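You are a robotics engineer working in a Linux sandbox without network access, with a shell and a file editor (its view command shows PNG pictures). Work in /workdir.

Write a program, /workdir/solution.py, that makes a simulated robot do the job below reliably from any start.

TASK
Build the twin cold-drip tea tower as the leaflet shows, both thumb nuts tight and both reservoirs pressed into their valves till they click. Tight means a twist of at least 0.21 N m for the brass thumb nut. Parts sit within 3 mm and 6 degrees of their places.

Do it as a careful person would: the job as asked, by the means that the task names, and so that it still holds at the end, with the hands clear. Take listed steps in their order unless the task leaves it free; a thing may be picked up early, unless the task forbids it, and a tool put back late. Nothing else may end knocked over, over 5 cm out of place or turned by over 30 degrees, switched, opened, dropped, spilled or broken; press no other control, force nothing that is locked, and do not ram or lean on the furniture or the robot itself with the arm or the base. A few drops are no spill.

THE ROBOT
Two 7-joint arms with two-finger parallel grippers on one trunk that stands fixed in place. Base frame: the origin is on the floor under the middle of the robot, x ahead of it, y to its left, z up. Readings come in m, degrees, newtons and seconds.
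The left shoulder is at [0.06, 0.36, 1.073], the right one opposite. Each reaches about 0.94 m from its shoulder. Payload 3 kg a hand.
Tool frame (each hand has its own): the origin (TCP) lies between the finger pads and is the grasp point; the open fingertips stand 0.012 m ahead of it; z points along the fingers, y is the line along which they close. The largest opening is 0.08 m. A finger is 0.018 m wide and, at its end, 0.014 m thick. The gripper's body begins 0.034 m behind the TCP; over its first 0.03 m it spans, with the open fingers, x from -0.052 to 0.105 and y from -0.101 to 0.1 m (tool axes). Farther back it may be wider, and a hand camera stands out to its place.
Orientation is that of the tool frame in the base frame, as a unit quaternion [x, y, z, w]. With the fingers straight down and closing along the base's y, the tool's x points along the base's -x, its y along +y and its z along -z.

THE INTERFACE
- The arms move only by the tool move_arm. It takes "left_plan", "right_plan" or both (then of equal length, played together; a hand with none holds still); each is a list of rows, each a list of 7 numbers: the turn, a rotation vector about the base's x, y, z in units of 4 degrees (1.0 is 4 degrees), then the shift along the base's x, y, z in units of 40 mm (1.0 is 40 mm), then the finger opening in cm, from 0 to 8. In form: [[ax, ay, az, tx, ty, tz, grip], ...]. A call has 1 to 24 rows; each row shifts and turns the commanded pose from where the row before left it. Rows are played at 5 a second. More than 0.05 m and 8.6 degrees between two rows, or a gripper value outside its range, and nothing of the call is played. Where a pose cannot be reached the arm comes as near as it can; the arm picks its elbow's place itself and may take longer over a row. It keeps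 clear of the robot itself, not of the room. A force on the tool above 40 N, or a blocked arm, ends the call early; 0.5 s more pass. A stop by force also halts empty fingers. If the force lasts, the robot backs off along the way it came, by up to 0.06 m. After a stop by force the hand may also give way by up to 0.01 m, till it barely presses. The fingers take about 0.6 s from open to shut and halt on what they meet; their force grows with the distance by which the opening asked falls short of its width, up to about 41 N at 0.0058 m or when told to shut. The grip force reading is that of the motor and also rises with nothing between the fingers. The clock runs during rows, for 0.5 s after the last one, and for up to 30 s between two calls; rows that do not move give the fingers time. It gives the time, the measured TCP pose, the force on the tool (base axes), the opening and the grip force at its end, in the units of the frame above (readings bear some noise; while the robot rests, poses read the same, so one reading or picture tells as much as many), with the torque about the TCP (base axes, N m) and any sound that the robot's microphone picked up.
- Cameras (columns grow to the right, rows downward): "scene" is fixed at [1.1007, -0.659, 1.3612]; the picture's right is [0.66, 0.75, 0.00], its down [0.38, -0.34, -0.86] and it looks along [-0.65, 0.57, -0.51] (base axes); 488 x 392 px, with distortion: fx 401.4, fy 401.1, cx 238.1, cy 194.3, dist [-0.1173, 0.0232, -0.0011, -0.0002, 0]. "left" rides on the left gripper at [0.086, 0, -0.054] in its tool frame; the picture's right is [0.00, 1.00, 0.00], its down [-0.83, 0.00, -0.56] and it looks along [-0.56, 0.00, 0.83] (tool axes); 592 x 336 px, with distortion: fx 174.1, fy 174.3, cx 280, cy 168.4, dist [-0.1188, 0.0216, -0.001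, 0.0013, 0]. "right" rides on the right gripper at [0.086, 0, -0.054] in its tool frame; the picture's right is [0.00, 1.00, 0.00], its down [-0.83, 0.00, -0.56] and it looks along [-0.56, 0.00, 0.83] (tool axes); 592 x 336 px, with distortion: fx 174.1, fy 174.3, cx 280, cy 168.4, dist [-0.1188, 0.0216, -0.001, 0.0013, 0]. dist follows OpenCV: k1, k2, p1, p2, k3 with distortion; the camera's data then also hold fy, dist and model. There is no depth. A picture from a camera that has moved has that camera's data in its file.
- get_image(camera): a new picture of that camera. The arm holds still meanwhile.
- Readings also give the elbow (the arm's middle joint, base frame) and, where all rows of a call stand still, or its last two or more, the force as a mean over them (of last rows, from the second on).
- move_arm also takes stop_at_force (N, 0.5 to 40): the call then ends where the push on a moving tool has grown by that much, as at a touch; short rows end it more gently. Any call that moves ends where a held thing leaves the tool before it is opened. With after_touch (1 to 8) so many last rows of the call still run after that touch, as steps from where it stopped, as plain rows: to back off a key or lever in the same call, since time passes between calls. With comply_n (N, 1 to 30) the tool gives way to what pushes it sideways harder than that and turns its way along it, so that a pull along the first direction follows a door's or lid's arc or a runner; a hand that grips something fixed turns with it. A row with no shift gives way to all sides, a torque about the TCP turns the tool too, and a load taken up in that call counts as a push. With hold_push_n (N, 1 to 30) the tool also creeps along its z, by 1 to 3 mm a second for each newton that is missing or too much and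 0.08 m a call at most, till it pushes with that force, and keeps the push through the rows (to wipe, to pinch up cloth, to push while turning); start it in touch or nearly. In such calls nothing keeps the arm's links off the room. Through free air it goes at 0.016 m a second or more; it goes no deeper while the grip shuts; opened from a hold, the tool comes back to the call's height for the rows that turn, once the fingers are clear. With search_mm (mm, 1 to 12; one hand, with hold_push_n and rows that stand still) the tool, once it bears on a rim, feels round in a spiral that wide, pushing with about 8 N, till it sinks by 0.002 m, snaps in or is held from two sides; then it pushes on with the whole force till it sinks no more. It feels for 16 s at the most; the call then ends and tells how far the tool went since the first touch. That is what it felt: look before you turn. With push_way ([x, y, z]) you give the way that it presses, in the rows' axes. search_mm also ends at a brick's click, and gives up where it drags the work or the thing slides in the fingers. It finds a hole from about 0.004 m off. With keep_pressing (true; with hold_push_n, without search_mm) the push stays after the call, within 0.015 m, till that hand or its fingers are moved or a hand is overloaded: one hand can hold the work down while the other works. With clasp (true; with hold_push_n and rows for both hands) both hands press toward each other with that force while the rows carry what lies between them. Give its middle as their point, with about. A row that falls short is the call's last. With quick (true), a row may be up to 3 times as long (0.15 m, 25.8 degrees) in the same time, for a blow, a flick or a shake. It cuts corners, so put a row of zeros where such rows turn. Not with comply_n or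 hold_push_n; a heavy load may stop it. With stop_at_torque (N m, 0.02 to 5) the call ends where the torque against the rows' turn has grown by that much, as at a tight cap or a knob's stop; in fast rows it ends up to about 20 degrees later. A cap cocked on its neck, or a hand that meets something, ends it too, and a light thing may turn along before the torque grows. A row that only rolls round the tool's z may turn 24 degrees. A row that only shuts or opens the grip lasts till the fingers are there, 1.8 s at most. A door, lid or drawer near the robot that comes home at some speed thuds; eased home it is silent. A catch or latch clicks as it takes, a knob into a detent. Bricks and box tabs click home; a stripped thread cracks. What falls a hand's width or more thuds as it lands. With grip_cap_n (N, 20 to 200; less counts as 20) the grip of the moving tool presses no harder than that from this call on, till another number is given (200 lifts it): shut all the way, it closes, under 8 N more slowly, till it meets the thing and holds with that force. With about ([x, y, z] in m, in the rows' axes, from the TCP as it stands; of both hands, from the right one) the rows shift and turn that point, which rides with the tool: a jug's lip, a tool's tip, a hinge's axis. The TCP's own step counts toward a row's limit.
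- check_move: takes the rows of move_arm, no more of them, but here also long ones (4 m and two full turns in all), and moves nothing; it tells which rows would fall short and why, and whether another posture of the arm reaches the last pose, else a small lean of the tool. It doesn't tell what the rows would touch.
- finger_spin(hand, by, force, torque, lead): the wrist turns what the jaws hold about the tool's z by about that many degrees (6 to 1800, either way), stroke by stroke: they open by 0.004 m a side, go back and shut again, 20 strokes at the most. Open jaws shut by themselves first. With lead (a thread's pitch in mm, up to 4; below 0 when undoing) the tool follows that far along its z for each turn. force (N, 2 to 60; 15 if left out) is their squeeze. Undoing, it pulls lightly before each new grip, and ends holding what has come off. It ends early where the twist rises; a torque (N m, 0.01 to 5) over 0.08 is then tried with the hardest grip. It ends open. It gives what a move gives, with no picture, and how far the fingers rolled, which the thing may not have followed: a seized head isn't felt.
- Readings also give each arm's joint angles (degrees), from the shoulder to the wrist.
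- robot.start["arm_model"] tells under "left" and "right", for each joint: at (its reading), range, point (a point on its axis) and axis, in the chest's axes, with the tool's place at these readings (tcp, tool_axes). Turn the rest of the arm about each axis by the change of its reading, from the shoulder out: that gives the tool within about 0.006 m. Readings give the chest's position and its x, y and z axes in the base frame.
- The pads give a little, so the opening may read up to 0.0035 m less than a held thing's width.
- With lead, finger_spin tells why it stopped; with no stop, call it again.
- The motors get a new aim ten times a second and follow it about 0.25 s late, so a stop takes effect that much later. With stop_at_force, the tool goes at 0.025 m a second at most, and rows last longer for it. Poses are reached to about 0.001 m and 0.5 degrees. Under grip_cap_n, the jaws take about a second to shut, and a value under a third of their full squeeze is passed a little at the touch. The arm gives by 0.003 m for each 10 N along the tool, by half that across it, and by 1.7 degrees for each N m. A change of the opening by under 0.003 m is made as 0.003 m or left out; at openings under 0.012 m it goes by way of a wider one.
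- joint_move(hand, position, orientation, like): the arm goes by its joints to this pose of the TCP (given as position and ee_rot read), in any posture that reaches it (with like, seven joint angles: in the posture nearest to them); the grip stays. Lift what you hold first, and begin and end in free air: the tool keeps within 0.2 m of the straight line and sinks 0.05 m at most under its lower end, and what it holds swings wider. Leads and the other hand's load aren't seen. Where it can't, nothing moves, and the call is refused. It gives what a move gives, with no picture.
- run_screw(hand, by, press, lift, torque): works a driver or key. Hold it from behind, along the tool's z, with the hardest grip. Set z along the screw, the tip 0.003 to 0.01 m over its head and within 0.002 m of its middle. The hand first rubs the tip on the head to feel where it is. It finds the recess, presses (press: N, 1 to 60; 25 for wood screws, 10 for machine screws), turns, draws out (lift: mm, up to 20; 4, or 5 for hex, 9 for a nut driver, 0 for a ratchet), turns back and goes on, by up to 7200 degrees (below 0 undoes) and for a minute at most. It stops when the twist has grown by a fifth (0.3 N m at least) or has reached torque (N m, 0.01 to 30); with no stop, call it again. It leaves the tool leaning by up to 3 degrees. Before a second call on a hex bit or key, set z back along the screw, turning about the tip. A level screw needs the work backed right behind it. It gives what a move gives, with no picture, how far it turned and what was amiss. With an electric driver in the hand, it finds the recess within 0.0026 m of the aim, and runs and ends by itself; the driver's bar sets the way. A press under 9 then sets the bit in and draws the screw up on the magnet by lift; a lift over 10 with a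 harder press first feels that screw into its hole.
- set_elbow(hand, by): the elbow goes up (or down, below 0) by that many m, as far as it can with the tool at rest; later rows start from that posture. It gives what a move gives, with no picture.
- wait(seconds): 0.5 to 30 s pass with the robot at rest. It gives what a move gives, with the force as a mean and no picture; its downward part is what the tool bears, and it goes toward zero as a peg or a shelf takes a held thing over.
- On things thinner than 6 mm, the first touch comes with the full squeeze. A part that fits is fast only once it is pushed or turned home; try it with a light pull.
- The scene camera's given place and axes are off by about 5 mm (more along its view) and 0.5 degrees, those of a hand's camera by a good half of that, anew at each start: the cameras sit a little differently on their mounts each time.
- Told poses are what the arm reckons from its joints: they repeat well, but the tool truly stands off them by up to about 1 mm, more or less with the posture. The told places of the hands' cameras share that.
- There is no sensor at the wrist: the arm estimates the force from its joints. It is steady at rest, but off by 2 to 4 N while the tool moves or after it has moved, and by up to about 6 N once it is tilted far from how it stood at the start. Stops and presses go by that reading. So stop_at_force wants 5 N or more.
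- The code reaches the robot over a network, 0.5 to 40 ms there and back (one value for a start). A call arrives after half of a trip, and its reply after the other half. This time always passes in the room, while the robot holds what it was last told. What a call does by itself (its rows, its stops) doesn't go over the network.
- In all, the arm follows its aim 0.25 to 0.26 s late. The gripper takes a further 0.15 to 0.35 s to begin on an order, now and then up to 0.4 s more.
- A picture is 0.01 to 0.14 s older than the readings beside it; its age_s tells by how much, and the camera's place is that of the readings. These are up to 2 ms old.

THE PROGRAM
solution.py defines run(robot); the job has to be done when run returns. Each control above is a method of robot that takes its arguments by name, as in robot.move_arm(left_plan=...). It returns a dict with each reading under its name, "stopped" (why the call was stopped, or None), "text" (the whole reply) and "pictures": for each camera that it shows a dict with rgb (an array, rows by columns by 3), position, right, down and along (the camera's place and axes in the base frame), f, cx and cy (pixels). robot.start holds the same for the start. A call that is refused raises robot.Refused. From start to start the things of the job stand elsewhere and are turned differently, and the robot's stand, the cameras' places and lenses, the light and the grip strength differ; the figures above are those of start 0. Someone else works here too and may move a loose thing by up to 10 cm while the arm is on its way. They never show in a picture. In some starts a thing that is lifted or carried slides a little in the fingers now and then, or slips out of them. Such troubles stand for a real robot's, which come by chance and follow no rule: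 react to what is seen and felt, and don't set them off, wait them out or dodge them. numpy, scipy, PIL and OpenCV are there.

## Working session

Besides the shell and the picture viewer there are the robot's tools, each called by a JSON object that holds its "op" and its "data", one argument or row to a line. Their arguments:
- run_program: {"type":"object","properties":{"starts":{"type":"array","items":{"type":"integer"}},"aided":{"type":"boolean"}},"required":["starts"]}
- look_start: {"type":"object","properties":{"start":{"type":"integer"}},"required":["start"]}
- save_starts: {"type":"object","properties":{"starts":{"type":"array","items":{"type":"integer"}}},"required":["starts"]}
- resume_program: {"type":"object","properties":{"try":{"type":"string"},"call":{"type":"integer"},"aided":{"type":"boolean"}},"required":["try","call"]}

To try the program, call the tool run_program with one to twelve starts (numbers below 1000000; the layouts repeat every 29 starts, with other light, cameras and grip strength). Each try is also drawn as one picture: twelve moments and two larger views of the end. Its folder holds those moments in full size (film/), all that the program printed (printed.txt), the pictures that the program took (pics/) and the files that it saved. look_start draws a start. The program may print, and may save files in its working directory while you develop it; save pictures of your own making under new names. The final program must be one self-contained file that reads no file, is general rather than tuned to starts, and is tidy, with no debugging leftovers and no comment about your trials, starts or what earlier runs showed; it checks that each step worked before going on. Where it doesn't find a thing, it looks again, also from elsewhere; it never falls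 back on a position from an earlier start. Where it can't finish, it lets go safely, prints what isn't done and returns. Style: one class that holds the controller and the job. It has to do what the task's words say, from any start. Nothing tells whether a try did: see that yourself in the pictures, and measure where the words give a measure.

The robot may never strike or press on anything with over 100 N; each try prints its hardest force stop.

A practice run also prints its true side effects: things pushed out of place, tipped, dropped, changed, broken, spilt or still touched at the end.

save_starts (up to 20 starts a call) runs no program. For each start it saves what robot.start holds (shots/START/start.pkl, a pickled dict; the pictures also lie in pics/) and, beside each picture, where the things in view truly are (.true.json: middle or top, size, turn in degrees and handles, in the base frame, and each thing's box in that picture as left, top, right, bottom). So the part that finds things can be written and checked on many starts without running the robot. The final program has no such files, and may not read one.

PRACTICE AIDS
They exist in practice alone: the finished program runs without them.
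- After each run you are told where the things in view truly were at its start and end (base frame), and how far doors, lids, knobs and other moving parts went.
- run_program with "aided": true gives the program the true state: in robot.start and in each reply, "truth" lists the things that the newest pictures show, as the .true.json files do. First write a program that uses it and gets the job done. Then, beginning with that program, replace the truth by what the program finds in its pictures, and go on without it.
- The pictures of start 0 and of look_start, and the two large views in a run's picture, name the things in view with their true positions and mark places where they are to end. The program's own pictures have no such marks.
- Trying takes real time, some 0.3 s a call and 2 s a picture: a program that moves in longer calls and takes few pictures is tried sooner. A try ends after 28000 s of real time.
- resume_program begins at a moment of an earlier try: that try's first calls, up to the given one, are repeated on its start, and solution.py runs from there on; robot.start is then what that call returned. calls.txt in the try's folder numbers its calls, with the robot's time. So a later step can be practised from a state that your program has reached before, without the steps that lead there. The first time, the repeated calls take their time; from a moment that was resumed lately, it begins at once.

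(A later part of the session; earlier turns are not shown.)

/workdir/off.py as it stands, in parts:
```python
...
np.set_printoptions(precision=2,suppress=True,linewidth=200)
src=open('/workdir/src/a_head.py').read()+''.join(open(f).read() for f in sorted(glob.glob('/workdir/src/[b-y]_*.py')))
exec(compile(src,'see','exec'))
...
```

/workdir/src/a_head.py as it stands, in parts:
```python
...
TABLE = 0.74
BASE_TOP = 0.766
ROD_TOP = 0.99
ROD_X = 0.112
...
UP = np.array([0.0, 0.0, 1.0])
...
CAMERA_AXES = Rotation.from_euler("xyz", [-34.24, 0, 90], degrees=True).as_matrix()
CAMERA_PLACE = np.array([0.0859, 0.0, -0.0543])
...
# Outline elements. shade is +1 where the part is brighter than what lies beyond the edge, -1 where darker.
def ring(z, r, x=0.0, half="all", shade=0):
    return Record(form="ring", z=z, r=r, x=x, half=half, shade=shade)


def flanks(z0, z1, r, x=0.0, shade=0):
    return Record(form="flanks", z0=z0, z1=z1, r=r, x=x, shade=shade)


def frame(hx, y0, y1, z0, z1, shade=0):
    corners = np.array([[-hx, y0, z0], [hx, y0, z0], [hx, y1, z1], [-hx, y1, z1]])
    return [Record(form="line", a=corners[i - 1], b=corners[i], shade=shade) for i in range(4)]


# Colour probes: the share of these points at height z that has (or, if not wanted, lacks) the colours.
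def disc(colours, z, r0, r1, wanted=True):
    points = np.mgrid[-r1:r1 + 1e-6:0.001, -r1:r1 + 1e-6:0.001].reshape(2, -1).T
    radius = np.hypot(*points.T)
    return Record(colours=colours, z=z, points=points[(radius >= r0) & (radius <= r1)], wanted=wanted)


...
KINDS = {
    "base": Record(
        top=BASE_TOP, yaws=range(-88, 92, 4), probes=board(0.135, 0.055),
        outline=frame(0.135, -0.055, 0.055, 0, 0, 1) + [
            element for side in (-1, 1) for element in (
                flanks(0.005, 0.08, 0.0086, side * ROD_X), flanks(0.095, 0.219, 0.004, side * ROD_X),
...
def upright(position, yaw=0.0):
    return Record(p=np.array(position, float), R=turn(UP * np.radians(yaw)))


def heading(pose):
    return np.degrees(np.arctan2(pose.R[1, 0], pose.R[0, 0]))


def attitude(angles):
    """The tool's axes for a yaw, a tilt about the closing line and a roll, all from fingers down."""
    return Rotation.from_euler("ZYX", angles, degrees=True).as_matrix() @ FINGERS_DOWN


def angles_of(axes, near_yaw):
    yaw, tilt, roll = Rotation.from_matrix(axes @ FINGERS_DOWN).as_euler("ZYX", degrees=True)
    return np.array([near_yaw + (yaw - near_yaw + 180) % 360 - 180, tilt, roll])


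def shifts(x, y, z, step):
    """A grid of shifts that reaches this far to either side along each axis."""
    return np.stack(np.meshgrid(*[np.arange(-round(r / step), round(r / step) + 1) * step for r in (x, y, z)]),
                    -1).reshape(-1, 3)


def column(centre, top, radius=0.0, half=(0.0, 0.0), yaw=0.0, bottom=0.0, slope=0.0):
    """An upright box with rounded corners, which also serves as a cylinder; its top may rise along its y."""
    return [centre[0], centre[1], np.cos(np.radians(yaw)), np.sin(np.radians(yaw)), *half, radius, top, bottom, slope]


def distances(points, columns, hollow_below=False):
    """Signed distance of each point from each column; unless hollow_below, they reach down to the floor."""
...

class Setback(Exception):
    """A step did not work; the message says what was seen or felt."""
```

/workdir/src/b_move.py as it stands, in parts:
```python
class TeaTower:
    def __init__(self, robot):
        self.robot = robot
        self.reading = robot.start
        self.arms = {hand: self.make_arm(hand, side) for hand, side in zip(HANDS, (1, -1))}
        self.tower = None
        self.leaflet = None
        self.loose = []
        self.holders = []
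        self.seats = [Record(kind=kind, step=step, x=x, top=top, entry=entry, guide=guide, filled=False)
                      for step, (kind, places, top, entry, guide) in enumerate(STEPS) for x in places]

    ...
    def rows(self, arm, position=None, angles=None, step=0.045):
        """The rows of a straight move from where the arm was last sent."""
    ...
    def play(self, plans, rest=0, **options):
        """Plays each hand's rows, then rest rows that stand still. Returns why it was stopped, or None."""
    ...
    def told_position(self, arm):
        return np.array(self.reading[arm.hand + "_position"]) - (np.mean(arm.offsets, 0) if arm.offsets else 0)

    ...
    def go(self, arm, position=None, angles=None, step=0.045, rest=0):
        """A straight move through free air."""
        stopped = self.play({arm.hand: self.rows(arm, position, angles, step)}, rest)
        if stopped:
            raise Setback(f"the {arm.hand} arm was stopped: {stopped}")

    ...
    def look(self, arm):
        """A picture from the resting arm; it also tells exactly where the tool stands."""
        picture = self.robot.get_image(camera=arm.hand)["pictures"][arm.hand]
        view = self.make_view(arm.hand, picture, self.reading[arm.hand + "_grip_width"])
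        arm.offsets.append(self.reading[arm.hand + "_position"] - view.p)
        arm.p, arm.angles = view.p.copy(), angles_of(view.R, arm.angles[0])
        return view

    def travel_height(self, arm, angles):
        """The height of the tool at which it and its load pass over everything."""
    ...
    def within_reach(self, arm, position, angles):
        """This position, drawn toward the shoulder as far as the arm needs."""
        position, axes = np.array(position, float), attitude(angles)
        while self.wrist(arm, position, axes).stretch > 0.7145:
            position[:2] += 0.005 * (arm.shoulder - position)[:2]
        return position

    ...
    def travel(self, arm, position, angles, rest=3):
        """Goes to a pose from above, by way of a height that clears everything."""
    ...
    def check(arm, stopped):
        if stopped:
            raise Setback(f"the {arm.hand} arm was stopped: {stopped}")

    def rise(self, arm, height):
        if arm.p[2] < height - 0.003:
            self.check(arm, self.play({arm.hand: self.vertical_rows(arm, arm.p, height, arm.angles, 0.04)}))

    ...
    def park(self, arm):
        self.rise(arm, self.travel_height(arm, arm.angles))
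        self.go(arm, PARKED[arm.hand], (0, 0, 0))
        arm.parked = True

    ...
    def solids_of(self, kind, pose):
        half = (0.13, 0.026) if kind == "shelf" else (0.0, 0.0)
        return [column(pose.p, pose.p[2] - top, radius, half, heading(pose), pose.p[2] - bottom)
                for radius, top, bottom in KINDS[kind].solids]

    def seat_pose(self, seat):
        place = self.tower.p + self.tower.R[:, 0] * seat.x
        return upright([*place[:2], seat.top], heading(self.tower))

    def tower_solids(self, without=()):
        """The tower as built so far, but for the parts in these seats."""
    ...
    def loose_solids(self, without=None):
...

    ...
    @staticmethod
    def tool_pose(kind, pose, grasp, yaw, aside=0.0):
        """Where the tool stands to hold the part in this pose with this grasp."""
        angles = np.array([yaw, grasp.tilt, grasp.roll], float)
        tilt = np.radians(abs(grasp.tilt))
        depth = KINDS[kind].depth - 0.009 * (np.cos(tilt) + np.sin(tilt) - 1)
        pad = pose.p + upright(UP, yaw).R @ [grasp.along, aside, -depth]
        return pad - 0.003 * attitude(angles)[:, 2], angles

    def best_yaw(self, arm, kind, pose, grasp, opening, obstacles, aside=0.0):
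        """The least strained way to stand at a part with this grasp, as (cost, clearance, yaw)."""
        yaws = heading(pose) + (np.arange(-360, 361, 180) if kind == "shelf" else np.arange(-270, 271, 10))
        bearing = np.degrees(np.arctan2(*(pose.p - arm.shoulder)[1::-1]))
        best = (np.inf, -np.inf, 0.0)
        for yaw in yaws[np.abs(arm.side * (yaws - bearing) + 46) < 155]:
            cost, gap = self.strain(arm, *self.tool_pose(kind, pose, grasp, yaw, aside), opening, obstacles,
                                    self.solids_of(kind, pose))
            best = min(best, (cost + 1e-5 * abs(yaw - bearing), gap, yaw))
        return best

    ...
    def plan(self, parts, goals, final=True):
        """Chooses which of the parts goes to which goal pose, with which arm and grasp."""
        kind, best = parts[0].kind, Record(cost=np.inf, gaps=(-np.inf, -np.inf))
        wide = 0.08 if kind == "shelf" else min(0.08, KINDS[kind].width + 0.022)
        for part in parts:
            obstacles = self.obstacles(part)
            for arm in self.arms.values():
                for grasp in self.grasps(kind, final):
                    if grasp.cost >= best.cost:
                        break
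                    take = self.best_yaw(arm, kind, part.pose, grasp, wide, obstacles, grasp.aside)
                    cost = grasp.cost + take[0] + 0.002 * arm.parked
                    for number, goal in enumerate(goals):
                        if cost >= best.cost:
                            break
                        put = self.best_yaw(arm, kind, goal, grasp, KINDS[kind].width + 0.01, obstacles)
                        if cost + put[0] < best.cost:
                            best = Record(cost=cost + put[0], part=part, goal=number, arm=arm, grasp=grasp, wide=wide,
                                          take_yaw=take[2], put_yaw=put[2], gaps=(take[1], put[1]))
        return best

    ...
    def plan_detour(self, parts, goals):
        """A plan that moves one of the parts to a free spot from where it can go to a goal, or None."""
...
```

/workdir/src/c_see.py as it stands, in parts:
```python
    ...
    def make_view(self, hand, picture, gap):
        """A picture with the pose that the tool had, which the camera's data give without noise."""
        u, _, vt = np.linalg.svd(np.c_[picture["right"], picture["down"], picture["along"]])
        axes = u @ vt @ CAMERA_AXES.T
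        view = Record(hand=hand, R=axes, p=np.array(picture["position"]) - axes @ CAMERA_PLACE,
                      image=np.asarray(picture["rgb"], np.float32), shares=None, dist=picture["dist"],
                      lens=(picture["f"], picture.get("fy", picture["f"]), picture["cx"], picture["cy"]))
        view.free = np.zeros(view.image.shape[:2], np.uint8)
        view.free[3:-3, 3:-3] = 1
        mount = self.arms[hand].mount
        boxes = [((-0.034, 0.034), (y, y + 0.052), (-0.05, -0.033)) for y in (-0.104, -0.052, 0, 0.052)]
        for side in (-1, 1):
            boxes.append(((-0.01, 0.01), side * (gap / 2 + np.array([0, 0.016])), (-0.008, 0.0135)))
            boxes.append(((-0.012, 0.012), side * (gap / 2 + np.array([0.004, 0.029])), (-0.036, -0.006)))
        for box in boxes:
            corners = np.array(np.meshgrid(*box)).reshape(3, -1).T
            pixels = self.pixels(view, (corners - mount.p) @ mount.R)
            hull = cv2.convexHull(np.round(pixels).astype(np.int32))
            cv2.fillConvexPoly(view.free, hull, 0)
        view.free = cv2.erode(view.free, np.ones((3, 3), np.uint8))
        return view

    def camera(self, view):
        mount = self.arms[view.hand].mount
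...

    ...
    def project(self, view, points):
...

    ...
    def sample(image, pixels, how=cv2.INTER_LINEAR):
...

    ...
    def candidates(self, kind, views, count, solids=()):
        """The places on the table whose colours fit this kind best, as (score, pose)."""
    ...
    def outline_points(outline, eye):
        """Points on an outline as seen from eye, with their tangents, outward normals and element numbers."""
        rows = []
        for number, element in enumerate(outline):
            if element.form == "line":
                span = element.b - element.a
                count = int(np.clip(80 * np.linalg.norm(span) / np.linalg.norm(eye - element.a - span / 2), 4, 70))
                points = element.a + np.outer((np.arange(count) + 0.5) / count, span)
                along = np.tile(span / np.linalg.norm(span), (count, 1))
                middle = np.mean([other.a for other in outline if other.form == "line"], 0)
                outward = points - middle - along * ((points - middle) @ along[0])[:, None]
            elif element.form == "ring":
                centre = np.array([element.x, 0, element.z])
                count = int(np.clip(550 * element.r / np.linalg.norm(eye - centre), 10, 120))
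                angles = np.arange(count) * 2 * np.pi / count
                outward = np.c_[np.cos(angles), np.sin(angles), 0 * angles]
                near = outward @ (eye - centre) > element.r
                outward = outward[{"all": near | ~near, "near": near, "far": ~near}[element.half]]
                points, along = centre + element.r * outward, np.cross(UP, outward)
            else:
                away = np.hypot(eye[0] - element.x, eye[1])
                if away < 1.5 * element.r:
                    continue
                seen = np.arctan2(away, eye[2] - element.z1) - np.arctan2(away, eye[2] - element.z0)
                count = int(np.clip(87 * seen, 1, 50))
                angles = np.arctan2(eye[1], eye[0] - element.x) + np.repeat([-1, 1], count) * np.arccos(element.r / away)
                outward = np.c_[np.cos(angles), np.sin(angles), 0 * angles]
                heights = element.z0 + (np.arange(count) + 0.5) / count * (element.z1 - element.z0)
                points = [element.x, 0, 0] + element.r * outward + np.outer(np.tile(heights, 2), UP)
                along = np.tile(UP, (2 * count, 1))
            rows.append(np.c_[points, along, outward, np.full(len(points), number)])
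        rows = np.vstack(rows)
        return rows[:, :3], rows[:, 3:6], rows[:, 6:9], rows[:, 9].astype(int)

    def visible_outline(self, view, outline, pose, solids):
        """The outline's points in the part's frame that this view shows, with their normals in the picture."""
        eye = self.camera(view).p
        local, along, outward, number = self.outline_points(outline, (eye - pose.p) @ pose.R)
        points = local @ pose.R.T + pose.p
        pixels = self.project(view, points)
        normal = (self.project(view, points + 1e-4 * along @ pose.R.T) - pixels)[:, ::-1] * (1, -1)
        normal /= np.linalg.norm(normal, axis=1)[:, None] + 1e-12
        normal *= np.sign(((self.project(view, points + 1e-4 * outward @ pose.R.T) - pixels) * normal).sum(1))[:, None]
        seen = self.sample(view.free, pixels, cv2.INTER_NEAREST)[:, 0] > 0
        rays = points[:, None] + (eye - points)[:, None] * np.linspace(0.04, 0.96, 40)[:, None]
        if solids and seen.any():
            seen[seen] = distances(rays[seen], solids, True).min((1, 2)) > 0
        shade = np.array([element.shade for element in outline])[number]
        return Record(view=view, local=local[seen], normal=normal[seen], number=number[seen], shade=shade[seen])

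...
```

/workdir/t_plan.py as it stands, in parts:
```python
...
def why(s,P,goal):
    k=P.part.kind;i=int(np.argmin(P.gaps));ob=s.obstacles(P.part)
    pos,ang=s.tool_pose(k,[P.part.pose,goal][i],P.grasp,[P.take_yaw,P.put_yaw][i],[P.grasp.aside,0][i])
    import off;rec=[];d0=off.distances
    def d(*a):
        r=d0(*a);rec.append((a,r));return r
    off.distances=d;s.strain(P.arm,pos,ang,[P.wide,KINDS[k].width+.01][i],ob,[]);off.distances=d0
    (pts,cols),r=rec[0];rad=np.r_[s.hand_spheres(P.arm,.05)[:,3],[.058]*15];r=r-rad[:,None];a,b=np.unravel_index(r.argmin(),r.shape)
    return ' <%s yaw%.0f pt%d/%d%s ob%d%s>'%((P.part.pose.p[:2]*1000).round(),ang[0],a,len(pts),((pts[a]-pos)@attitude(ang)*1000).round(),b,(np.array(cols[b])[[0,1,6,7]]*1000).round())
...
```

```bash
cd /workdir; python - <<'E'
import re
a=open('src/a_head.py').read()
old=a[a.index('def ring(z, r'):a.index('# Colour probes')]
new='''def ring(z, r, x=0.0, half="all", shade=0):
    return Record(form="ring", at=np.array([x, 0, z]), r=r, half=half, shade=shade)


def flanks(z0, z1, r, x=0.0, shade=0):
    return Record(form="flanks", at=np.array([x, 0, z0]), height=z1 - z0, r=r, shade=shade)


def frame(hx, y0, y1, z0, z1, shade=0):
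    corners = np.array([[-hx, y0, z0], [hx, y0, z0], [hx, y1, z1], [-hx, y1, z1]])
    at = corners.mean(0)
    return [Record(form="line", at=at, a=corners[i - 1] - at, b=corners[i] - at, shade=shade) for i in range(4)]


def moved(outline, x, z):
    return [Record(**{**vars(element), "at": element.at + (x, 0, z)}) for element in outline]


'''
a=a.replace(old,new)
open('src/a_head.py','w').write(a)
c=open('src/c_see.py').read()
old=c[c.index('        for number, element in enumerate(outline):'):c.index('        rows = np.vstack(rows)\n        return rows[:, :3]')]
new='''        for number, element in enumerate(outline):
            sight = eye - element.at
            if element.form == "line":
                span = element.b - element.a
                count = int(np.clip(80 * np.linalg.norm(span) / np.linalg.norm(sight - element.a - span / 2), 4, 70))
                points = element.a + np.outer((np.arange(count) + 0.5) / count, span)
                along, outward = np.tile(span, (count, 1)), np.tile(element.a + element.b, (count, 1))
            elif element.form == "ring":
                count = int(np.clip(550 * element.r / np.linalg.norm(sight), 10, 120))
                angles = np.arange(count) * 2 * np.pi / count
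                outward = np.c_[np.cos(angles), np.sin(angles), 0 * angles]
                near = outward @ sight > element.r
                outward = outward[{"all": near | ~near, "near": near, "far": ~near}[element.half]]
                points, along = element.r * outward, np.cross(UP, outward)
            else:
                away = np.hypot(*sight[:2])
                if away < 1.5 * element.r:
                    continue
                count = int(np.clip(87 * (np.arctan2(away, sight[2] - element.height) - np.arctan2(away, sight[2])), 1, 50))
                angles = np.arctan2(sight[1], sight[0]) + np.repeat([-1, 1], count) * np.arccos(element.r / away)
                outward = np.c_[np.cos(angles), np.sin(angles), 0 * angles]
                heights = (np.arange(count) + 0.5) / count * element.height
                points, along = element.r * outward + np.outer(np.tile(heights, 2), UP), np.tile(UP, (2 * count, 1))
            rows.append(np.c_[points + element.at, along, outward, np.full(len(points), number)])
'''
c=c.replace(old,new)
c=c.replace('''        normal = (self.project(view, points + 1e-4 * along''','''        normal = (self.project(view, points + 1e-4 * along''')
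old=c[c.index('        rays = points[:, None] + (eye'):c.index('        shade = np.array([element.shade')]
new='''        rays = points[:, None] + (eye - points)[:, None] * np.linspace(0.03, 0.9, 60)[:, None]
        for columns, margin in ((solids, -0.0015), (view.load, 0.0015)):
            if columns and seen.any():
                seen[seen] = distances(rays[seen], columns, True).min((1, 2)) > margin
'''
c=c.replace(old,new)
c=c.replace('shares=None, dist=picture["dist"],','shares=None, load=[], dist=picture["dist"],')
open('src/c_see.py','w').write(c)
b=open('src/b_move.py').read()
b=b.replace('''    def tool_pose(kind, pose, grasp, yaw, aside=0.0):
        """Where the tool stands to hold the part in this pose with this grasp."""
        angles = np.array([yaw, grasp.tilt, grasp.roll], float)''','''    def tool_pose(kind, pose, grasp, yaw, taking=False):
        """Where the tool stands to hold the part in this pose; only to take it, it may stand aside and rolled."""
        angles = np.array([yaw, grasp.tilt, taking * grasp.roll], float)''')
b=b.replace('[grasp.along, aside, -depth]','[grasp.along, taking * grasp.aside, -depth]')
b=b.replace('obstacles, aside=0.0):','obstacles, taking=False):').replace('grasp, yaw, aside), opening','grasp, yaw, taking), opening').replace('wide, obstacles, grasp.aside)','wide, obstacles, True)')
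b=b.replace('''        arm.p, arm.angles = view.p.copy(), angles_of(view.R, arm.angles[0])
''','''        arm.p, arm.angles = view.p.copy(), angles_of(view.R, arm.angles[0])
        if arm.held:
            view.load = self.solids_of(arm.held.kind, carried(view, arm.held.grip))
''')
b=b.replace("        self.holders = []\n","        self.holders = []\n        self.work_area = None\n")
open('src/b_move.py','w').write(b)
a=open('src/a_head.py').read()
a=a.replace('''def heading(pose):''','''def carried(tool, grip):
    """The pose of a part in the room, given its pose in the tool's frame."""
    return Record(p=tool.p + tool.R @ grip.p, R=tool.R @ grip.R)


def heading(pose):''')
open('src/a_head.py','w').write(a)
t=open('t_plan.py').read()
t=t.replace('[P.grasp.aside,0][i]','i==0');open('t_plan.py','w').write(t)
E
cat > src/d_job.py <<'E'
    # ------------------------------------------------------------------ surveying

    def sweep(self):
        """Pictures of the whole table from both hands."""
        for arm in self.arms.values():
            arm.opening = 0.08 if arm.p[2] > ROD_TOP + 0.04 else arm.opening
            self.rise(arm, max(1.08, self.travel_height(arm, arm.angles)))
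            if abs(arm.angles[0]) > 30 or arm.side * arm.p[1] < 0.1:
                self.park(arm)
        height = max(1.06, self.travel_height(self.arms["left"], (0, 0, 0)))
        views = []
        for x in (0.34, 0.45, 0.56, 0.67, 0.77):
            plans = {}
            for hand, arm in self.arms.items():
                arm.opening, arm.parked = 0.08, False
                plans[hand] = self.rows(arm, (x, 0.165 * arm.side - 0.005, height), (0, 0, 0))
            self.check(arm, self.play(plans, 3))
            views += [self.look(arm) for arm in self.arms.values()]
        return views

    def calibrate(self, views):
        """Finds the tower's base, and from views all round it, how each camera really sits on its hand."""
        model = KINDS["base"]
        self.tower = self.candidates("base", views, 1)[0][1]
        for hand, arm in self.arms.items():
            own = [view for view in views if view.hand == hand]
            for yaw, tilt, back in ((45, -15, 0.05), (90, 0, 0.04), (135, 25, -0.09), (180, 0, 0.09)):
                yaw = -arm.side * yaw
                place = np.r_[self.tower.p[:2], 1.08] - back * upright(UP, yaw).R[:, 0]
                self.travel(arm, place, np.array([yaw, tilt, 0.0]))
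                own.append(self.look(arm))
            pose = self.fit(model.outline[:4], own, self.tower, [0.02, 0.02, 0.0005, 0.05, 0.05, 5],
                            search=shifts(0.012, 0.012, 0, 0.002), calibrate=[0.002] * 3 + [0.2] * 3)
            pose = self.fit(model.outline, own, pose, [0.02, 0.02, 0.0007, 0.1, 0.1, 5],
                            calibrate=[0.003] * 3 + [0.35] * 3)
            if pose.quality < 0.6:
                raise Setback("the tower's base was not found")
            self.tower = upright([*pose.p[:2], BASE_TOP], heading(pose))

    def locate(self, kind, views, guess, reach, solids=()):
        """Fits a part that stands near guess."""
        search = shifts(reach, reach, 0, 0.002 if kind == "shelf" else 0.001)
        spread = [0.01, 0.01, 0.001, 0.1, 0.1, 0.1]
        if kind == "shelf":
            lying = TABLE + KINDS[kind].solids[0][2]
            search = np.vstack([search + UP * (top - guess.p[2]) for top in (KINDS[kind].top, lying)])
            spread = [0.01, 0.01, 0.01, 0.1, 0.1, 3]
        return self.fit(KINDS[kind].outline, views, guess, spread, solids, search)

    def nearest_views(self, views, point, count):
        showing = [view for view in views if self.sample(view.free, self.project(view, point[None]), cv2.INTER_NEAREST).all()]
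        return sorted(showing, key=lambda view: np.linalg.norm(self.camera(view).p - 0.08 * view.R[:, 0] - point))[:count]

    def survey(self):
        """Finds all parts that are still to be fitted."""
        views = self.sweep()
        if self.leaflet is None:
            self.calibrate(views)
            guess = self.candidates("leaflet", views, 1)[0][1]
            self.leaflet = self.fit(KINDS["leaflet"].outline, views, guess, [0.05, 0.01, 0.001, 0.5, 0.1, 3],
                                    search=shifts(0.02, 0.01, 0, 0.002))
        taken = [column(self.tower.p, 1, 0, (0.135, 0.055), heading(self.tower)),
                 column(self.leaflet.p + self.leaflet.R[:, 1] * 0.2, 1, 0, (1, 0.2), heading(self.leaflet))]
        self.loose = []
        for kind in dict.fromkeys(seat.kind for seat in self.seats if not seat.filled):
            found = [(colour, self.locate(kind, self.nearest_views(views, pose.p, 4), pose, 0.008))
                     for colour, pose in self.candidates(kind, views, 6, taken)]
            poses = []
            for _, pose in sorted(found, key=lambda pair: -pair[0] * pair[1].quality ** 2):
                if all(np.linalg.norm(pose.p - other.p) > 0.015 for other in poses):
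                    poses.append(pose)
            wanted = sum(seat.kind == kind and not seat.filled for seat in self.seats)
            self.loose += [Record(kind=kind, pose=pose, detours=0) for pose in poses[:wanted]]
        if self.work_area is None:
            self.work_area = cv2.convexHull(np.float32([part.pose.p[:2] for part in self.loose]))
            self.holders = self.holders_of_parts()

    def holders_of_parts(self):
        """The blocks in which the valves and brew glasses stand, and the rings of the reservoirs."""
        places = {kind: [part.pose.p for part in self.loose if part.kind == kind] for kind in KINDS}
        holders = [column(place, 0.757, 0.031) for place in places["reservoir"]]
        for glass in places["brew glass"]:
            valve = min(places["valve"], key=lambda place: abs(np.hypot(*(place - glass)[:2]) - 0.09))
            yaw = np.degrees(np.arctan2(*(valve - glass)[1::-1]))
            holders.append(column((valve + glass) / 2, 0.777, 0, (0.0725, 0.025), yaw))
        return holders

    # ------------------------------------------------------------------ taking and setting down

    def lower(self, arm, height, step, force=6):
        """Goes straight down (or up) to this height; tells whether a touch ended the move early."""
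        stopped = self.play({arm.hand: self.rows(arm, [*arm.p[:2], height], step=step)}, stop_at_force=force)
        if stopped and "force on the tool" not in stopped:
            raise Setback(f"the {arm.hand} arm was stopped: {stopped}")
        return bool(stopped)

    def take(self, plan):
        """Looks at the part from close by, grips it and lifts it clear of its place."""
        arm, part, kind, views = plan.arm, plan.part, plan.part.kind, []
        model, yaw = KINDS[kind], plan.take_yaw - heading(plan.part.pose)
        arm.opening = plan.wide
        for lift in (0.14, 0.04, None):
            position, angles = self.tool_pose(kind, part.pose, plan.grasp, heading(part.pose) + yaw, True)
            if lift is None:
                break
            place = self.within_reach(arm, position + lift * UP, angles)
            if views:
                self.go(arm, place, angles, 0.025, 3)
            else:
                self.travel(arm, place, angles)
            views.append(self.look(arm))
            pose = self.locate(kind, views, part.pose, 0.004 if len(views) > 1 else 0.01,
                               self.tower_solids() + self.loose_solids(part))
            if pose.quality < 0.3:
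                raise Setback(f"the {kind} is not where it was")
            part.pose = upright(pose.p, heading(pose))
        self.go(arm, position + 0.03 * UP, angles)
        if self.lower(arm, position[2], 0.005):
            raise Setback(f"the fingers met something on their way to the {kind}")
        width = self.set_fingers(arm, 0)
        if abs(width - model.width) > 0.004:
            raise Setback(f"the fingers closed on {width * 1000:.0f} mm instead of a {kind}")
        view = self.look(arm)
        centred = part.pose.p + view.R[:, 1] * (view.R[:, 1] @ (view.p - part.pose.p))
        pose = self.fit(model.outline, [view], Record(p=centred, R=part.pose.R),
                        [0.001, 0.001, 0.0003, 0.1, 0.1, 2 if kind == "shelf" else 0.1])
        arm.held = Record(kind=kind, grip=Record(p=(pose.p - view.p) @ view.R, R=view.R.T @ pose.R))
        self.loose = [other for other in self.loose if other is not part]
        if self.lower(arm, arm.p[2] + 0.035, 0.005, 15):
            raise Setback(f"the {kind} is stuck in its place")

    def check_grip(self, arm, view):
        """Measures anew how the held part sits between the fingers."""
        held, model = arm.held, KINDS[arm.held.kind]
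        if abs(self.reading[arm.hand + "_grip_width"] - model.width) > 0.004:
            raise Setback(f"the {held.kind} slipped out of the fingers")
        in_tool = Record(**{**vars(view), "p": np.zeros(3), "R": np.eye(3), "load": []})
        pose = self.fit(model.outline, [in_tool], held.grip, [0.001, 0.001, 0.001, 0.3, 1, 0.3])
        held.grip = Record(p=pose.p, R=pose.R)

    def holding_pose(self, arm, goal, yaw, lift=0.0):
        """The tool's pose that brings the held part upright to goal, or lift above it, at about this yaw."""
        grip = arm.held.grip
        level = angles_of(grip.R.T, 0)
        angles = np.array([yaw, *level[1:]])
        if arm.held.kind == "shelf":
            angles[0] += (heading(goal) + level[0] - yaw + 90) % 180 - 90
        axes = attitude(angles)
        mouth = grip.p - grip.R[:, 2] * KINDS[arm.held.kind].solids[-1][2]
        return goal.p + UP * (lift - KINDS[arm.held.kind].solids[-1][2]) - axes @ mouth, angles

    def release(self, arm):
        kind, arm.held = arm.held.kind, None
        self.set_fingers(arm, KINDS[kind].width + 0.01)
        self.go(arm, arm.p + 0.03 * UP, step=0.01)

    def set_down(self, arm, spot, yaw):
        """Sets the held part down on the table."""
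        kind = arm.held.kind
        self.travel(arm, *self.holding_pose(arm, spot, yaw, 0.02))
        self.check_grip(arm, self.look(arm))
        position, angles = self.holding_pose(arm, spot, yaw, 0.008)
        self.go(arm, position, angles)
        self.lower(arm, position[2] - 0.011, 0.001, 5)
        self.release(arm)
        self.loose.append(Record(kind=kind, pose=spot, detours=1))

    # ------------------------------------------------------------------ fitting parts

    def tower_outline(self):
        outline = list(KINDS["base"].outline)
        for seat in self.seats:
            if seat.filled:
                outline += moved(KINDS[seat.kind].outline[:4 if seat.kind == "shelf" else 1], seat.x, seat.top - BASE_TOP)
        return outline

    def find_tower(self, views):
        pose = self.fit(self.tower_outline(), views, self.tower, [0.01, 0.01, 0.0007, 0.05, 0.05, 2],
                        self.tower_solids(), shifts(0.008, 0.008, 0, 0.001))
        if pose.quality < 0.35:
            raise Setback("the tower is not where it was")
        self.tower = upright([*pose.p[:2], BASE_TOP], heading(pose))

    def aim(self, seat, views):
        """The seat's pose, measured on the very part or rod that is to guide the new part."""
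        goal, under = self.seat_pose(seat), None
        if seat.guide == "base":
            return goal
        if seat.guide in ("rod", "rods"):
            places = (0.0,) if seat.guide == "rod" else (-ROD_X, ROD_X)
            outline = [element for x in places for element in (flanks(-0.06, -0.003, 0.004, x), ring(0, 0.004, x, "far"))]
            guess = upright([*goal.p[:2], ROD_TOP], heading(goal))
        else:
            under = [other for other in self.seats if other.filled and other.kind == seat.guide and other.x in (0, seat.x)][-1]
            outline, guess = KINDS[under.kind].outline, self.seat_pose(under)
        lengthy = seat.guide in ("rods", "shelf")
        pose = self.fit(outline, views, guess, [0.002, 0.002, 0.001, 0.1, 0.1, 0.5 if lengthy else 0.01],
                        self.tower_solids([under]))
        offset = (goal.p - guess.p) @ guess.R
        return upright([*(pose.p + pose.R @ (offset * (1, 1, 0)))[:2], seat.top], heading(pose))

    def fit_in(self, arm, seat, yaw):
        """Carries the held part to its seat and lowers it home."""
        kind, views = seat.kind, []
        position, angles = self.holding_pose(arm, self.seat_pose(seat), yaw, seat.entry + 0.03)
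        back, aside = (0.06, 0.1) if kind == "shelf" else (0.02, 0.06)
        for side in (1, -1):
            place = position + upright(UP, yaw).R @ [-back, side * aside, 0]
            place[2] = self.travel_height(arm, angles)
            self.travel(arm, self.within_reach(arm, place, angles), angles)
            views.append(self.look(arm))
        self.find_tower(views)
        goal = self.aim(seat, views)
        self.travel(arm, *self.holding_pose(arm, goal, yaw, seat.entry + 0.03))
        for lift in (0.012, 0.005):
            views.append(self.look(arm))
            self.check_grip(arm, views[-1])
            goal = self.aim(seat, views)
            self.go(arm, *self.holding_pose(arm, goal, yaw, seat.entry + lift), step=0.01, rest=3)
        self.look(arm)
        for number, offset in enumerate(PECKS):
            position, angles = self.holding_pose(arm, goal, yaw)
            self.go(arm, position + offset + UP * (seat.entry + 0.003), angles)
            if not self.lower(arm, position[2] + max(seat.entry - 0.005, -0.002), 0.001) or arm.p[2] < position[2] + 0.0015:
                break
            self.go(arm, arm.p + 0.003 * UP)
        else:
            raise Setback(f"the {kind} does not go in")
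        if kind == "nut":
            raise Setback("nut")
        if arm.p[2] > position[2] + 0.008:
            self.lower(arm, position[2] + 0.006, 0.004, 8)
        if arm.p[2] > position[2] + 0.0015 and not self.lower(arm, position[2] - 0.006, 0.001):
            raise Setback(f"the {kind} found no seat")
        if arm.p[2] > position[2] + 0.004:
            raise Setback(f"the {kind} stuck above its seat")
        self.release(arm)
        seat.filled = True
        self.go(arm, arm.p + 0.03 * UP, rest=3)
        self.look(arm)

    def do_step(self, step):
        seats = [seat for seat in self.seats if seat.step == step and not seat.filled]
        kind, goals = seats[0].kind, [self.seat_pose(seat) for seat in seats]
        parts = [part for part in self.loose if part.kind == kind]
        plan = self.plan(parts, goals)
        movable = [part for part in parts if not part.detours]
        if min(plan.gaps) < 0.0025 and movable and kind not in ("valve", "brew glass", "reservoir"):
            detour = self.plan_detour(movable, goals)
            if detour and min(detour.gaps) > min(plan.gaps) + 0.001:
                self.take(detour)
                self.set_down(detour.arm, detour.spot, detour.put_yaw)
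                return
        if min(plan.gaps) < -0.002:
            raise Setback(f"no {kind} can be reached")
        self.take(plan)
        self.fit_in(plan.arm, seats[plan.goal], plan.put_yaw)

    def build(self):
        if self.tower is None:
            self.survey()
        while not all(seat.filled for seat in self.seats):
            self.do_step(min(seat.step for seat in self.seats if not seat.filled))
        for arm in self.arms.values():
            self.park(arm)

E
python - <<'E'
a=open('/workdir/src/a_head.py').read()
a=a.replace('''

class Setback''','''PECKS = [np.zeros(3)] + [r * np.array([np.cos(a), np.sin(a), 0]) for r, count in ((0.0009, 6), (0.0018, 10))
                         for a in np.arange(count) * 2 * np.pi / count]


class Setback''')
open('/workdir/src/a_head.py','w').write(a)
E
cat > src/z_dev.py <<'E'

import pickle, time, base64, zlib, traceback, sys
np.set_printoptions(precision=2,suppress=True,linewidth=200)
class Proxy:
    def __init__(s,r,n): s.r=r;s.n=n;s.start=r.start;s.Refused=r.Refused;s.calls=[];s.pic=None
    def __getattr__(s,name):
        f=getattr(s.r,name)
        def g(**k):
            res=f(**k);s.n+=1
            if name=='get_image': s.pic=res['pictures'][k['camera']];s.truth=res.get('truth')
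            else:
                s.calls.append((s.n,name,k,{a:b for a,b in res.items() if a not in('pictures','text','truth')}))
                extra=[l for l in res['text'].split('\n') if not l.startswith(('t:','left','right','chest','truth'))]
                if extra and not(len(extra)==1 and res['stopped'] and 'as much as was asked' in res['stopped']): print('   #%d %s:'%(s.n,name),' | '.join(extra)[:400])
            return res
        return g
def ang(R): return Rotation.from_matrix(R).as_rotvec(degrees=True)
class Dev(TeaTower):
    def __init__(s,robot,state=None):
        st=pickle.loads(zlib.decompress(base64.b64decode(state))) if state else None
        s.log=[];s.views={};s.t0=time.time()
        robot=Proxy(robot,st['n'] if st else 0)
        if st:
            s.robot=robot;s.reading={**st['reading'],**robot.start};s.__dict__.update(st['vars'])
        else: super().__init__(robot)
    def snap(s,tag):
        v={k:x for k,x in vars(s).items() if k not in('robot','reading','log','views','t0')}
        pickle.dump(dict(n=s.robot.n,vars=v,reading={k:x for k,x in s.reading.items() if k not in('pictures','truth')},tag=tag),open('state_%03d.pkl'%s.robot.n,'wb'))
    def make_view(s,hand,picture,gap):
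        v=super().make_view(hand,picture,gap);v.id=s.robot.n
        s.views[v.id]=(hand,{k:x for k,x in picture.items() if k!='rgb'},gap,s.robot.truth)
        return v
    def look(s,arm):
        p,a=arm.p.copy(),np.array(arm.angles,float);v=super().look(arm)
        s.log.append(dict(what='look',id=v.id,by=sys._getframe(1).f_code.co_name,sent=(p,a),got=(v.p,arm.angles),held=arm.held and pickle.loads(pickle.dumps(arm.held)),elbow=s.reading[arm.hand+'_elbow'],joints=s.reading[arm.hand+'_joint angles']))
        return v
    def fit(s,outline,views,guess,spread,solids=(),search=None,calibrate=None):
        mounts={h:Record(p=a.mount.p.copy(),R=a.mount.R.copy()) for h,a in s.arms.items()}
        r=super().fit(outline,views,guess,spread,solids,search,calibrate)
        by=sys._getframe(1).f_code.co_name
        if by=='locate': by=sys._getframe(2).f_code.co_name+'.locate'
        if not by.startswith(('<list','survey.')):
            s.log.append(dict(what='fit',by=by,outline=outline,views=[(v.id,v.p,v.R,v.load) for v in views],guess=Record(p=guess.p,R=guess.R),spread=spread,solids=solids,search=search,calibrate=calibrate,result=r,mounts=mounts))
            print('   %-12s #%d'%(by,views[-1].id),'p',(r.p*1000).round(1),'d',((r.p-guess.p)*1000).round(1),ang(r.R@guess.R.T).round(2),'q%.2f n%d'%(r.quality,r.support))
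        return r
    def lower(s,arm,height,step,force=6,**k):
        z=arm.p[2];r=super().lower(arm,height,step,force,**k)
        print('   lower #%d %.1f->%.1f at %.1f %s'%(s.robot.n,z*1e3,height*1e3,s.told_position(arm)[2]*1e3,'TOUCH' if r else ''),'F',s.reading[arm.hand+'_wrist_force'],'M',s.reading[arm.hand+'_moment'])
        return r
    def set_fingers(s,arm,o,*a,**k):
        w=super().set_fingers(arm,o,*a,**k);print('   fingers %.1f -> %.1f gf %s'%(o*1e3,w*1e3,s.reading[arm.hand+'_grasp_force']));return w
    def survey(s,*a):
        super().survey(*a)
        print('SURVEY tower',(s.tower.p*1000).round(1),round(heading(s.tower),2),' '.join('%s(%.0f,%.0f q%.2f)'%(p.kind[:4],*p.pose.p[:2]*1000,p.pose.quality) for p in s.loose if hasattr(p.pose,'quality')))
        for h,a in s.arms.items(): print(' mount',h,(a.mount.p-CAMERA_PLACE)*1000,ang(a.mount.R@CAMERA_AXES.T))
    def do_step(s,step):
        s.snap(('step',step));return super().do_step(step)
    def take(s,P):
        g=P.grasp;print('TAKE #%d t%.0f real%.0f'%(s.robot.n,s.reading['t'],time.time()-s.t0),P.part.kind,P.arm.hand,(P.part.pose.p*1000).round(),'tilt',g.tilt,'along %.0f aside %.0f'%(g.along*1e3,g.aside*1e3),'roll',g.roll,'yaws %.0f %.0f'%(P.take_yaw,P.put_yaw),'gaps',np.array(P.gaps)*1000)
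        return super().take(P)
    def fit_in(s,arm,seat,yaw):
        s.snap(('fit_in',arm.hand,[i for i,x in enumerate(s.seats) if x is seat][0],yaw));print(' FIT #%d'%s.robot.n,seat.kind,seat.x);return super().fit_in(arm,seat,yaw)
def run(robot):
    d=Dev(robot,STATE)
    try:
        tag=pickle.loads(zlib.decompress(base64.b64decode(STATE)))['tag'] if STATE else ('step',)
        if 'experiment' in globals(): experiment(d,tag)
        else:
            if tag[0]=='fit_in': d.fit_in(d.arms[tag[1]],d.seats[tag[2]],tag[3])
            d.build()
    except Exception: traceback.print_exc(file=sys.stdout);d.snap(('step',-1))
    print('END #%d t%.0f real%.0f'%(d.robot.n,d.reading['t'],time.time()-d.t0),'filled',sum(x.filled for x in d.seats))
    pickle.dump(dict(log=d.log,views=d.views,calls=d.robot.calls),open('log.pkl','wb'))
E
cat > build.py <<'E'
import sys,glob,zlib,base64
src=open('/workdir/src/a_head.py').read()+''.join(open(f).read() for f in sorted(glob.glob('/workdir/src/[b-y]_*.py')))
if sys.argv[1:2]==['final']:
    src=src.rstrip()+'\n\n\ndef run(robot):\n    TeaTower(robot).build()\n'
else:
    st=[a for a in sys.argv[1:] if a.endswith('.pkl')];ex=[a for a in sys.argv[1:] if a.endswith('.py')]
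    src+='\nSTATE=%r\n'%(base64.b64encode(zlib.compress(open(st[0],'rb').read())) if st else None)+open('/workdir/src/z_dev.py').read()+''.join(open(e).read() for e in ex)
compile(src,'s','exec');open('/workdir/solution.py','w').write(src)
E
export OMP_NUM_THREADS=1; python build.py; python t_det.py 14; python -m pyflakes solution.py 2>&1 | head
```

```text
14  beak 23/0 q65/25 shel 51/0 q99/19 brew 3/0 q56/24 filt 65/1 q88/34 spac 55/0 q89/31 nut 66/4 q90/39 valv 47/1 q88/18 rese 23/2 q54/30 lid 33/0 q70/26
python3.13: No module named pyflakes
```

{"op": "run_program", "data": {
  "starts": [0],
  "aided": true
}}

```text
start 0: the program ran to its end; ended at 236 s after 162 calls; force stops 0; side effects: tower shelf is still touched; picture: runs/012_start0/film.png
truly, at the start (base frame, m): tower base middle [0.512, -0.06, 0.865], turned 2.0 degrees; tower shelf middle [0.553, 0.146, 0.759], turned -1.0 degrees; glass beaker middle [0.308, -0.19, 0.773], turned 11.0 degrees; amber brew glass middle [0.53, 0.05, 0.791], turned 2.0 degrees; white filter middle [0.386, -0.223, 0.772], turned -7.0 degrees; brass spacer middle [0.689, -0.034, 0.786], turned 0.0 degrees; black drip valve middle [0.44, 0.048, 0.77], turned 2.0 degrees; wooden lid middle [0.333, 0.064, 0.754], turned -79.0 degrees; tower shelf middle [0.555, 0.232, 0.759], turned -1.0 degrees; glass beaker middle [0.673, -0.205, 0.773], turned -126.0 degrees; amber brew glass middle [0.623, 0.05, 0.791], turned -3.0 degrees; white filter middle [0.836, -0.026, 0.772], turned 119.0 degrees; brass spacer middle [0.783, -0.106, 0.786], turned -17.0 degrees; black drip valve middle [0.713, 0.046, 0.77], turned -3.0 degrees; wooden lid middle [0.371, 0.205, 0.754], turned -9.0 degrees;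 brass thumb nut middle [0.475, -0.206, 0.748], turned 32.0 degrees
truly, at the end (base frame, m): tower base middle [0.512, -0.06, 0.865], turned 2.0 degrees; tower shelf middle [0.399, 0.139, 0.755], turned 0.0 degrees; glass beaker middle [0.471, -0.062, 0.794], turned 2.0 degrees; amber brew glass middle [0.53, 0.05, 0.791], turned 2.0 degrees; white filter middle [0.386, -0.223, 0.772], turned -7.0 degrees; brass spacer middle [0.689, -0.034, 0.786], turned 0.0 degrees; black drip valve middle [0.44, 0.048, 0.77], turned 2.0 degrees; wooden lid middle [0.333, 0.064, 0.754], turned -79.0 degrees; tower shelf middle [0.513, -0.059, 0.985], turned 1.0 degrees; glass beaker middle [0.554, -0.059, 0.794], turned 176.0 degrees; amber brew glass middle [0.623, 0.05, 0.791], turned -3.0 degrees; white filter middle [0.836, -0.026, 0.772], turned 119.0 degrees; brass spacer middle [0.783, -0.106, 0.786], turned -17.0 degrees; black drip valve middle [0.713, 0.046, 0.77], turned -3.0 degrees; wooden lid middle [0.371, 0.205, 0.754], turned -9.0 degrees; brass thumb nut middle [0.475, -0.206, 0.748], turned 32.0 degrees
7 -0. ] [-0.   -0.02 -0.1 ] q0.82 n139
   aim          #130 p [513.7 -57.2 989.7] d [-0.1  0.6 -0.3] [ 0.   -0.03 -0.08] q0.79 n64
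   check_grip   #133 p [24.4  0.9  1.1] d [ 0.   0.1 -0.1] [ 0.01 -0.    0.  ] q0.32 n76
   aim          #133 p [513.7 -57.2 989.7] d [-0.1  0.6 -0.3] [ 0.   -0.03 -0.08] q0.79 n64
   check_grip   #135 p [24.4  0.9  1.1] d [ 0.1  0.  -0. ] [ 0.02 -0.01  0.08] q0.31 n74
   aim          #135 p [513.7 -57.2 989.7] d [-0.1  0.6 -0.3] [ 0.   -0.03 -0.08] q0.79 n64
   lower #139 1008.9->1000.9 at 1005.1 TOUCH F [0.7, 1.1, 2.2] M [-0.23, 0.2, 0.12]
   lower #142 1008.9->1000.9 at 1004.9 TOUCH F [0.6, 2.5, 1.7] M [-0.2, 0.18, 0.23]
   lower #145 1008.9->1000.9 at 1004.3 TOUCH F [1.7, 2.0, 1.8] M [-0.07, 0.34, 0.13]
   lower #148 1008.9->1000.9 at 1005.1 TOUCH F [1.9, 1.4, 2.4] M [-0.05, 0.19, 0.15]
   lower #151 1008.9->1000.9 at 1005.0 TOUCH F [1.1, 1.9, 1.8] M [-0.03, 0.14, 0.14]
   lower #154 1008.9->1000.9 at 1004.8 TOUCH F [1.0, 1.7, 2.1] M [-0.25, 0.19, 0.17]
   lower #157 1008.9->1000.9 at 1004.9 TOUCH F [0.7, 1.8, 2.8] M [-0.18, 0.13, 0.07]
   lower #160 1008.9->1000.9 at 1001.7  F [0.7, 3.8, 3.4] M [-0.12, 0.29, 0.11]
   lower #161 1000.9->872.9 at 989.2 TOUCH F [-0.6, 1.6, 2.4] M [-0.26, -0.03, 0.13]
   lower #162 989.2->860.9 at 989.1 TOUCH F [-0.4, 2.2, 4.0] M [-0.26, -0.01, 0.17]
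Traceback (most recent call last):
  File "solution.py", line 1108, in run
    d.build()
    ~~~~~~~^^
  File "solution.py", line 1033, in build
    self.do_step(min(seat.step for seat in self.seats if not seat.filled))
    ~~~~~~~~~~~~^^^^^^^^^^^^^^^^^^^^^^^^^^^^^^^^^^^^^^^^^^^^^^^^^^^^^^^^^^
  File "solution.py", line 1095, in do_step
    s.snap(('step',step));return super().do_step(step)
                                 ~~~~~~~~~~~~~~~^^^^^^
  File "solution.py", line 1027, in do_step
    self.fit_in(plan.arm, seats[plan.goal], plan.put_yaw)
    ~~~~~~~~~~~^^^^^^^^^^^^^^^^^^^^^^^^^^^^^^^^^^^^^^^^^^
  File "solution.py", line 1100, in fit_in
    s.snap(('fit_in',arm.hand,[i for i,x in enumerate(s.seats) if x is seat][0],yaw));print(' FIT #%d'%s.robot.n,seat.kind,seat.x);return super().fit_in(arm,seat,yaw)
                                                                                                                                          ~~~~~~~~~~~~~~^^^^^^^^^^^^^^
  File "solution.py", line 1006, in fit_in
    raise Setback(f"the {kind} stuck above its seat")
<run_path>.Setback: the shelf stuck above its seat
END #162 t236 real451 filled 2
```

```bash
cd /workdir; head -n -32 runs/012_start0/printed.txt | cut -c1-220
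```

```text
   calibrate    #26 p [514.1 -58.6 765.7] d [ 0.1  1.4 -0.3] [ 0.01 -0.02  1.66] q0.94 n1016
   calibrate    #26 p [514.3 -59.  765. ] d [ 0.3 -0.3 -0.8] [ 0.06 -0.04 -0.02] q0.87 n1894
   calibrate    #35 p [513.8 -59.9 766.1] d [-0.6 -0.9  0.1] [ 0.01 -0.01 -0.06] q0.95 n1081
   calibrate    #35 p [514.  -59.8 766.3] d [0.2 0.1 0.2] [ 0.02 -0.09  0.01] q0.88 n1977
   survey       #17 p [552.1 289.8 743.6] d [-1.9 -6.2  3.6] [-2.04 -0.    0.02] q0.77 n793
SURVEY tower [514.  -59.8 766. ] 1.59 beak(674,-205 q0.64) beak(310,-188 q0.61) shel(556,233 q0.98) shel(554,147 q0.97) brew(532,52 q0.64) brew(624,52 q0.62) filt(839,-24 q0.91) filt(388,-222 q0.88) spac(691,-33 q0.90) s
 mount left [-3.25  0.03  4.84] [ 0.45  0.05 -0.57]
 mount right [-1.29  3.9  -1.08] [ 0.15  0.06 -0.02]
TAKE #35 t45 real74 beaker right [ 310. -188.  806.] tilt 24 along 0 aside 0 roll 0 yaws 50 42 gaps [16.98 18.55]
   take.locate  #39 p [ 309.5 -189.   806.1] d [-0.9 -0.6  0.2] [ 0. -0.  0.] q0.79 n119
   take.locate  #41 p [ 309.4 -188.9  807. ] d [-0.1  0.1  0.8] [-0.   -0.02  0.  ] q0.76 n320
   lower #43 832.6->802.6 at 802.0  F [-1.5, -3.0, 1.9] M [0.29, -0.3, -0.14]
   fingers 0.0 -> 54.7 gf 41.1
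   take         #45 p [ 309.4 -189.3  807. ] d [-0.4 -0.   0.1] [-0.01 -0.05  0.  ] q0.76 n124
   lower #46 802.2->837.2 at 837.6  F [-0.3, -2.4, 0.5] M [0.23, -0.09, -0.11]
 FIT #46 beaker -0.042
   find_tower   #51 p [513.9 -59.8 765.9] d [-0.  -0.1 -0.1] [-0.    0.    0.02] q0.91 n208
   check_grip   #54 p [ 3.5  0.4 -4.1] d [ 0.3  0.  -0.3] [ 0.18 -0.34  0.08] q0.85 n138
   check_grip   #56 p [ 3.7  0.4 -4.2] d [ 0.2  0.  -0.1] [ 0.01 -0.11  0.01] q0.78 n126
   lower #60 830.1->822.1 at 823.2  F [-2.8, -1.5, 2.2] M [0.0, -0.14, 0.07]
   fingers 66.0 -> 65.9 gf 0.1
TAKE #64 t89 real136 beaker right [ 674. -205.  807.] tilt 8 along 0 aside 0 roll 0 yaws 20 -38 gaps [24.62  4.01]
   take.locate  #68 p [ 674.1 -204.1  806.6] d [0.  0.4 0.1] [ 0.   -0.01 -0.  ] q0.62 n104
   take.locate  #70 p [ 674.  -204.   807.3] d [-0.1  0.1  0.7] [-0.01 -0.03  0.  ] q0.69 n322
   lower #72 831.5->801.5 at 800.8  F [0.3, -1.8, -0.2] M [0.11, 0.02, 0.11]
   fingers 0.0 -> 55.4 gf 41.0
   take         #74 p [ 673.8 -203.9  807.2] d [-0.3  0.2 -0.1] [ 0.03 -0.04  0.  ] q0.87 n157
   lower #75 801.0->836.0 at 836.6  F [0.3, -3.6, -1.8] M [0.3, 0.01, -0.05]
 FIT #75 beaker 0.042
   find_tower   #80 p [514.  -59.5 766.1] d [0.  0.3 0.1] [-0.   -0.   -0.03] q0.88 n478
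   check_grip   #83 p [ 1.4  0.3 -6.2] d [ 0.1 -0.  -0.1] [-0.2  -0.49 -0.03] q0.83 n147
   check_grip   #85 p [ 1.5  0.3 -6.3] d [ 0.  -0.  -0.1] [-0.04 -0.2  -0.01] q0.85 n151
   lower #89 829.1->821.1 at 822.2  F [-1.5, -3.3, 1.8] M [0.25, -0.19, -0.05]
   fingers 66.0 -> 66.2 gf 0.0
TAKE #93 t124 real223 shelf left [554. 147. 766.] tilt 0 along -95 aside 0 roll 0 yaws -1 0 gaps [3.93 6.93]
   take.locate  #98 p [554.  147.8 766.2] d [-0.3  0.4  0.1] [ 0.   -0.04 -0.06] q0.99 n239
   take.locate  #100 p [553.8 147.9 766.5] d [-0.2  0.1  0.3] [-0.   -0.08 -0.04] q0.97 n466
   lower #102 796.5->766.5 at 766.3  F [-0.3, 1.3, 3.2] M [-0.02, 0.0, 0.0]
   fingers 0.0 -> 51.8 gf 40.9
   take         #104 p [554.  148.2 766.6] d [0.2 0.7 0.1] [-0.03 -0.02 -0.47] q0.88 n130
   lower #105 766.7->801.7 at 801.9  F [1.2, 0.2, 2.2] M [0.12, 0.42, -0.07]
   check_grip   #110 p [-95.    0.7  -0.3] d [-0.4  0.1 -0.3] [ 0.1  -0.32 -0.09] q0.88 n128
   lower #112 763.3->752.3 at 756.8 TOUCH F [1.2, 1.4, 4.3] M [-0.07, 0.21, -0.04]
   fingers 62.0 -> 61.6 gf 0.1
TAKE #114 t175 real309 shelf left [556. 233. 766.] tilt 0 along 25 aside -11 roll 8 yaws -1 2 gaps [13.28 20.  ]
   take.locate  #118 p [555.6 233.7 766.8] d [-0.5  0.3  0.7] [-0.   -0.01 -0.15] q1.00 n210
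   take.locate  #120 p [555.5 233.6 766.8] d [-0.1 -0.1  0.1] [-0.01 -0.07 -0.01] q0.97 n456
   lower #122 796.8->766.8 at 767.0  F [1.4, -1.1, 4.0] M [0.09, 0.14, -0.1]
   fingers 0.0 -> 52.9 gf 40.6
   take         #124 p [556.1 223.8 766. ] d [0.8 0.7 0.7] [-0.   -0.06  0.62] q0.26 n62
   lower #125 767.0->802.0 at 801.6  F [-0.8, 0.3, 2.7] M [-0.03, 0.04, -0.03]
 FIT #125 shelf 0.0
   find_tower   #130 p [513.8 -57.9 766. ] d [-0.1  1.7 -0. ] [-0.   -0.02 -0.1 ] q0.82 n139
   aim          #130 p [513.7 -57.2 989.7] d [-0.1  0.6 -0.3] [ 0.   -0.03 -0.08] q0.79 n64
   check_grip   #133 p [24.4  0.9  1.1] d [ 0.   0.1 -0.1] [ 0.01 -0.    0.  ] q0.32 n76
   aim          #133 p [513.7 -57.2 989.7] d [-0.1  0.6 -0.3] [ 0.   -0.03 -0.08] q0.79 n64
```

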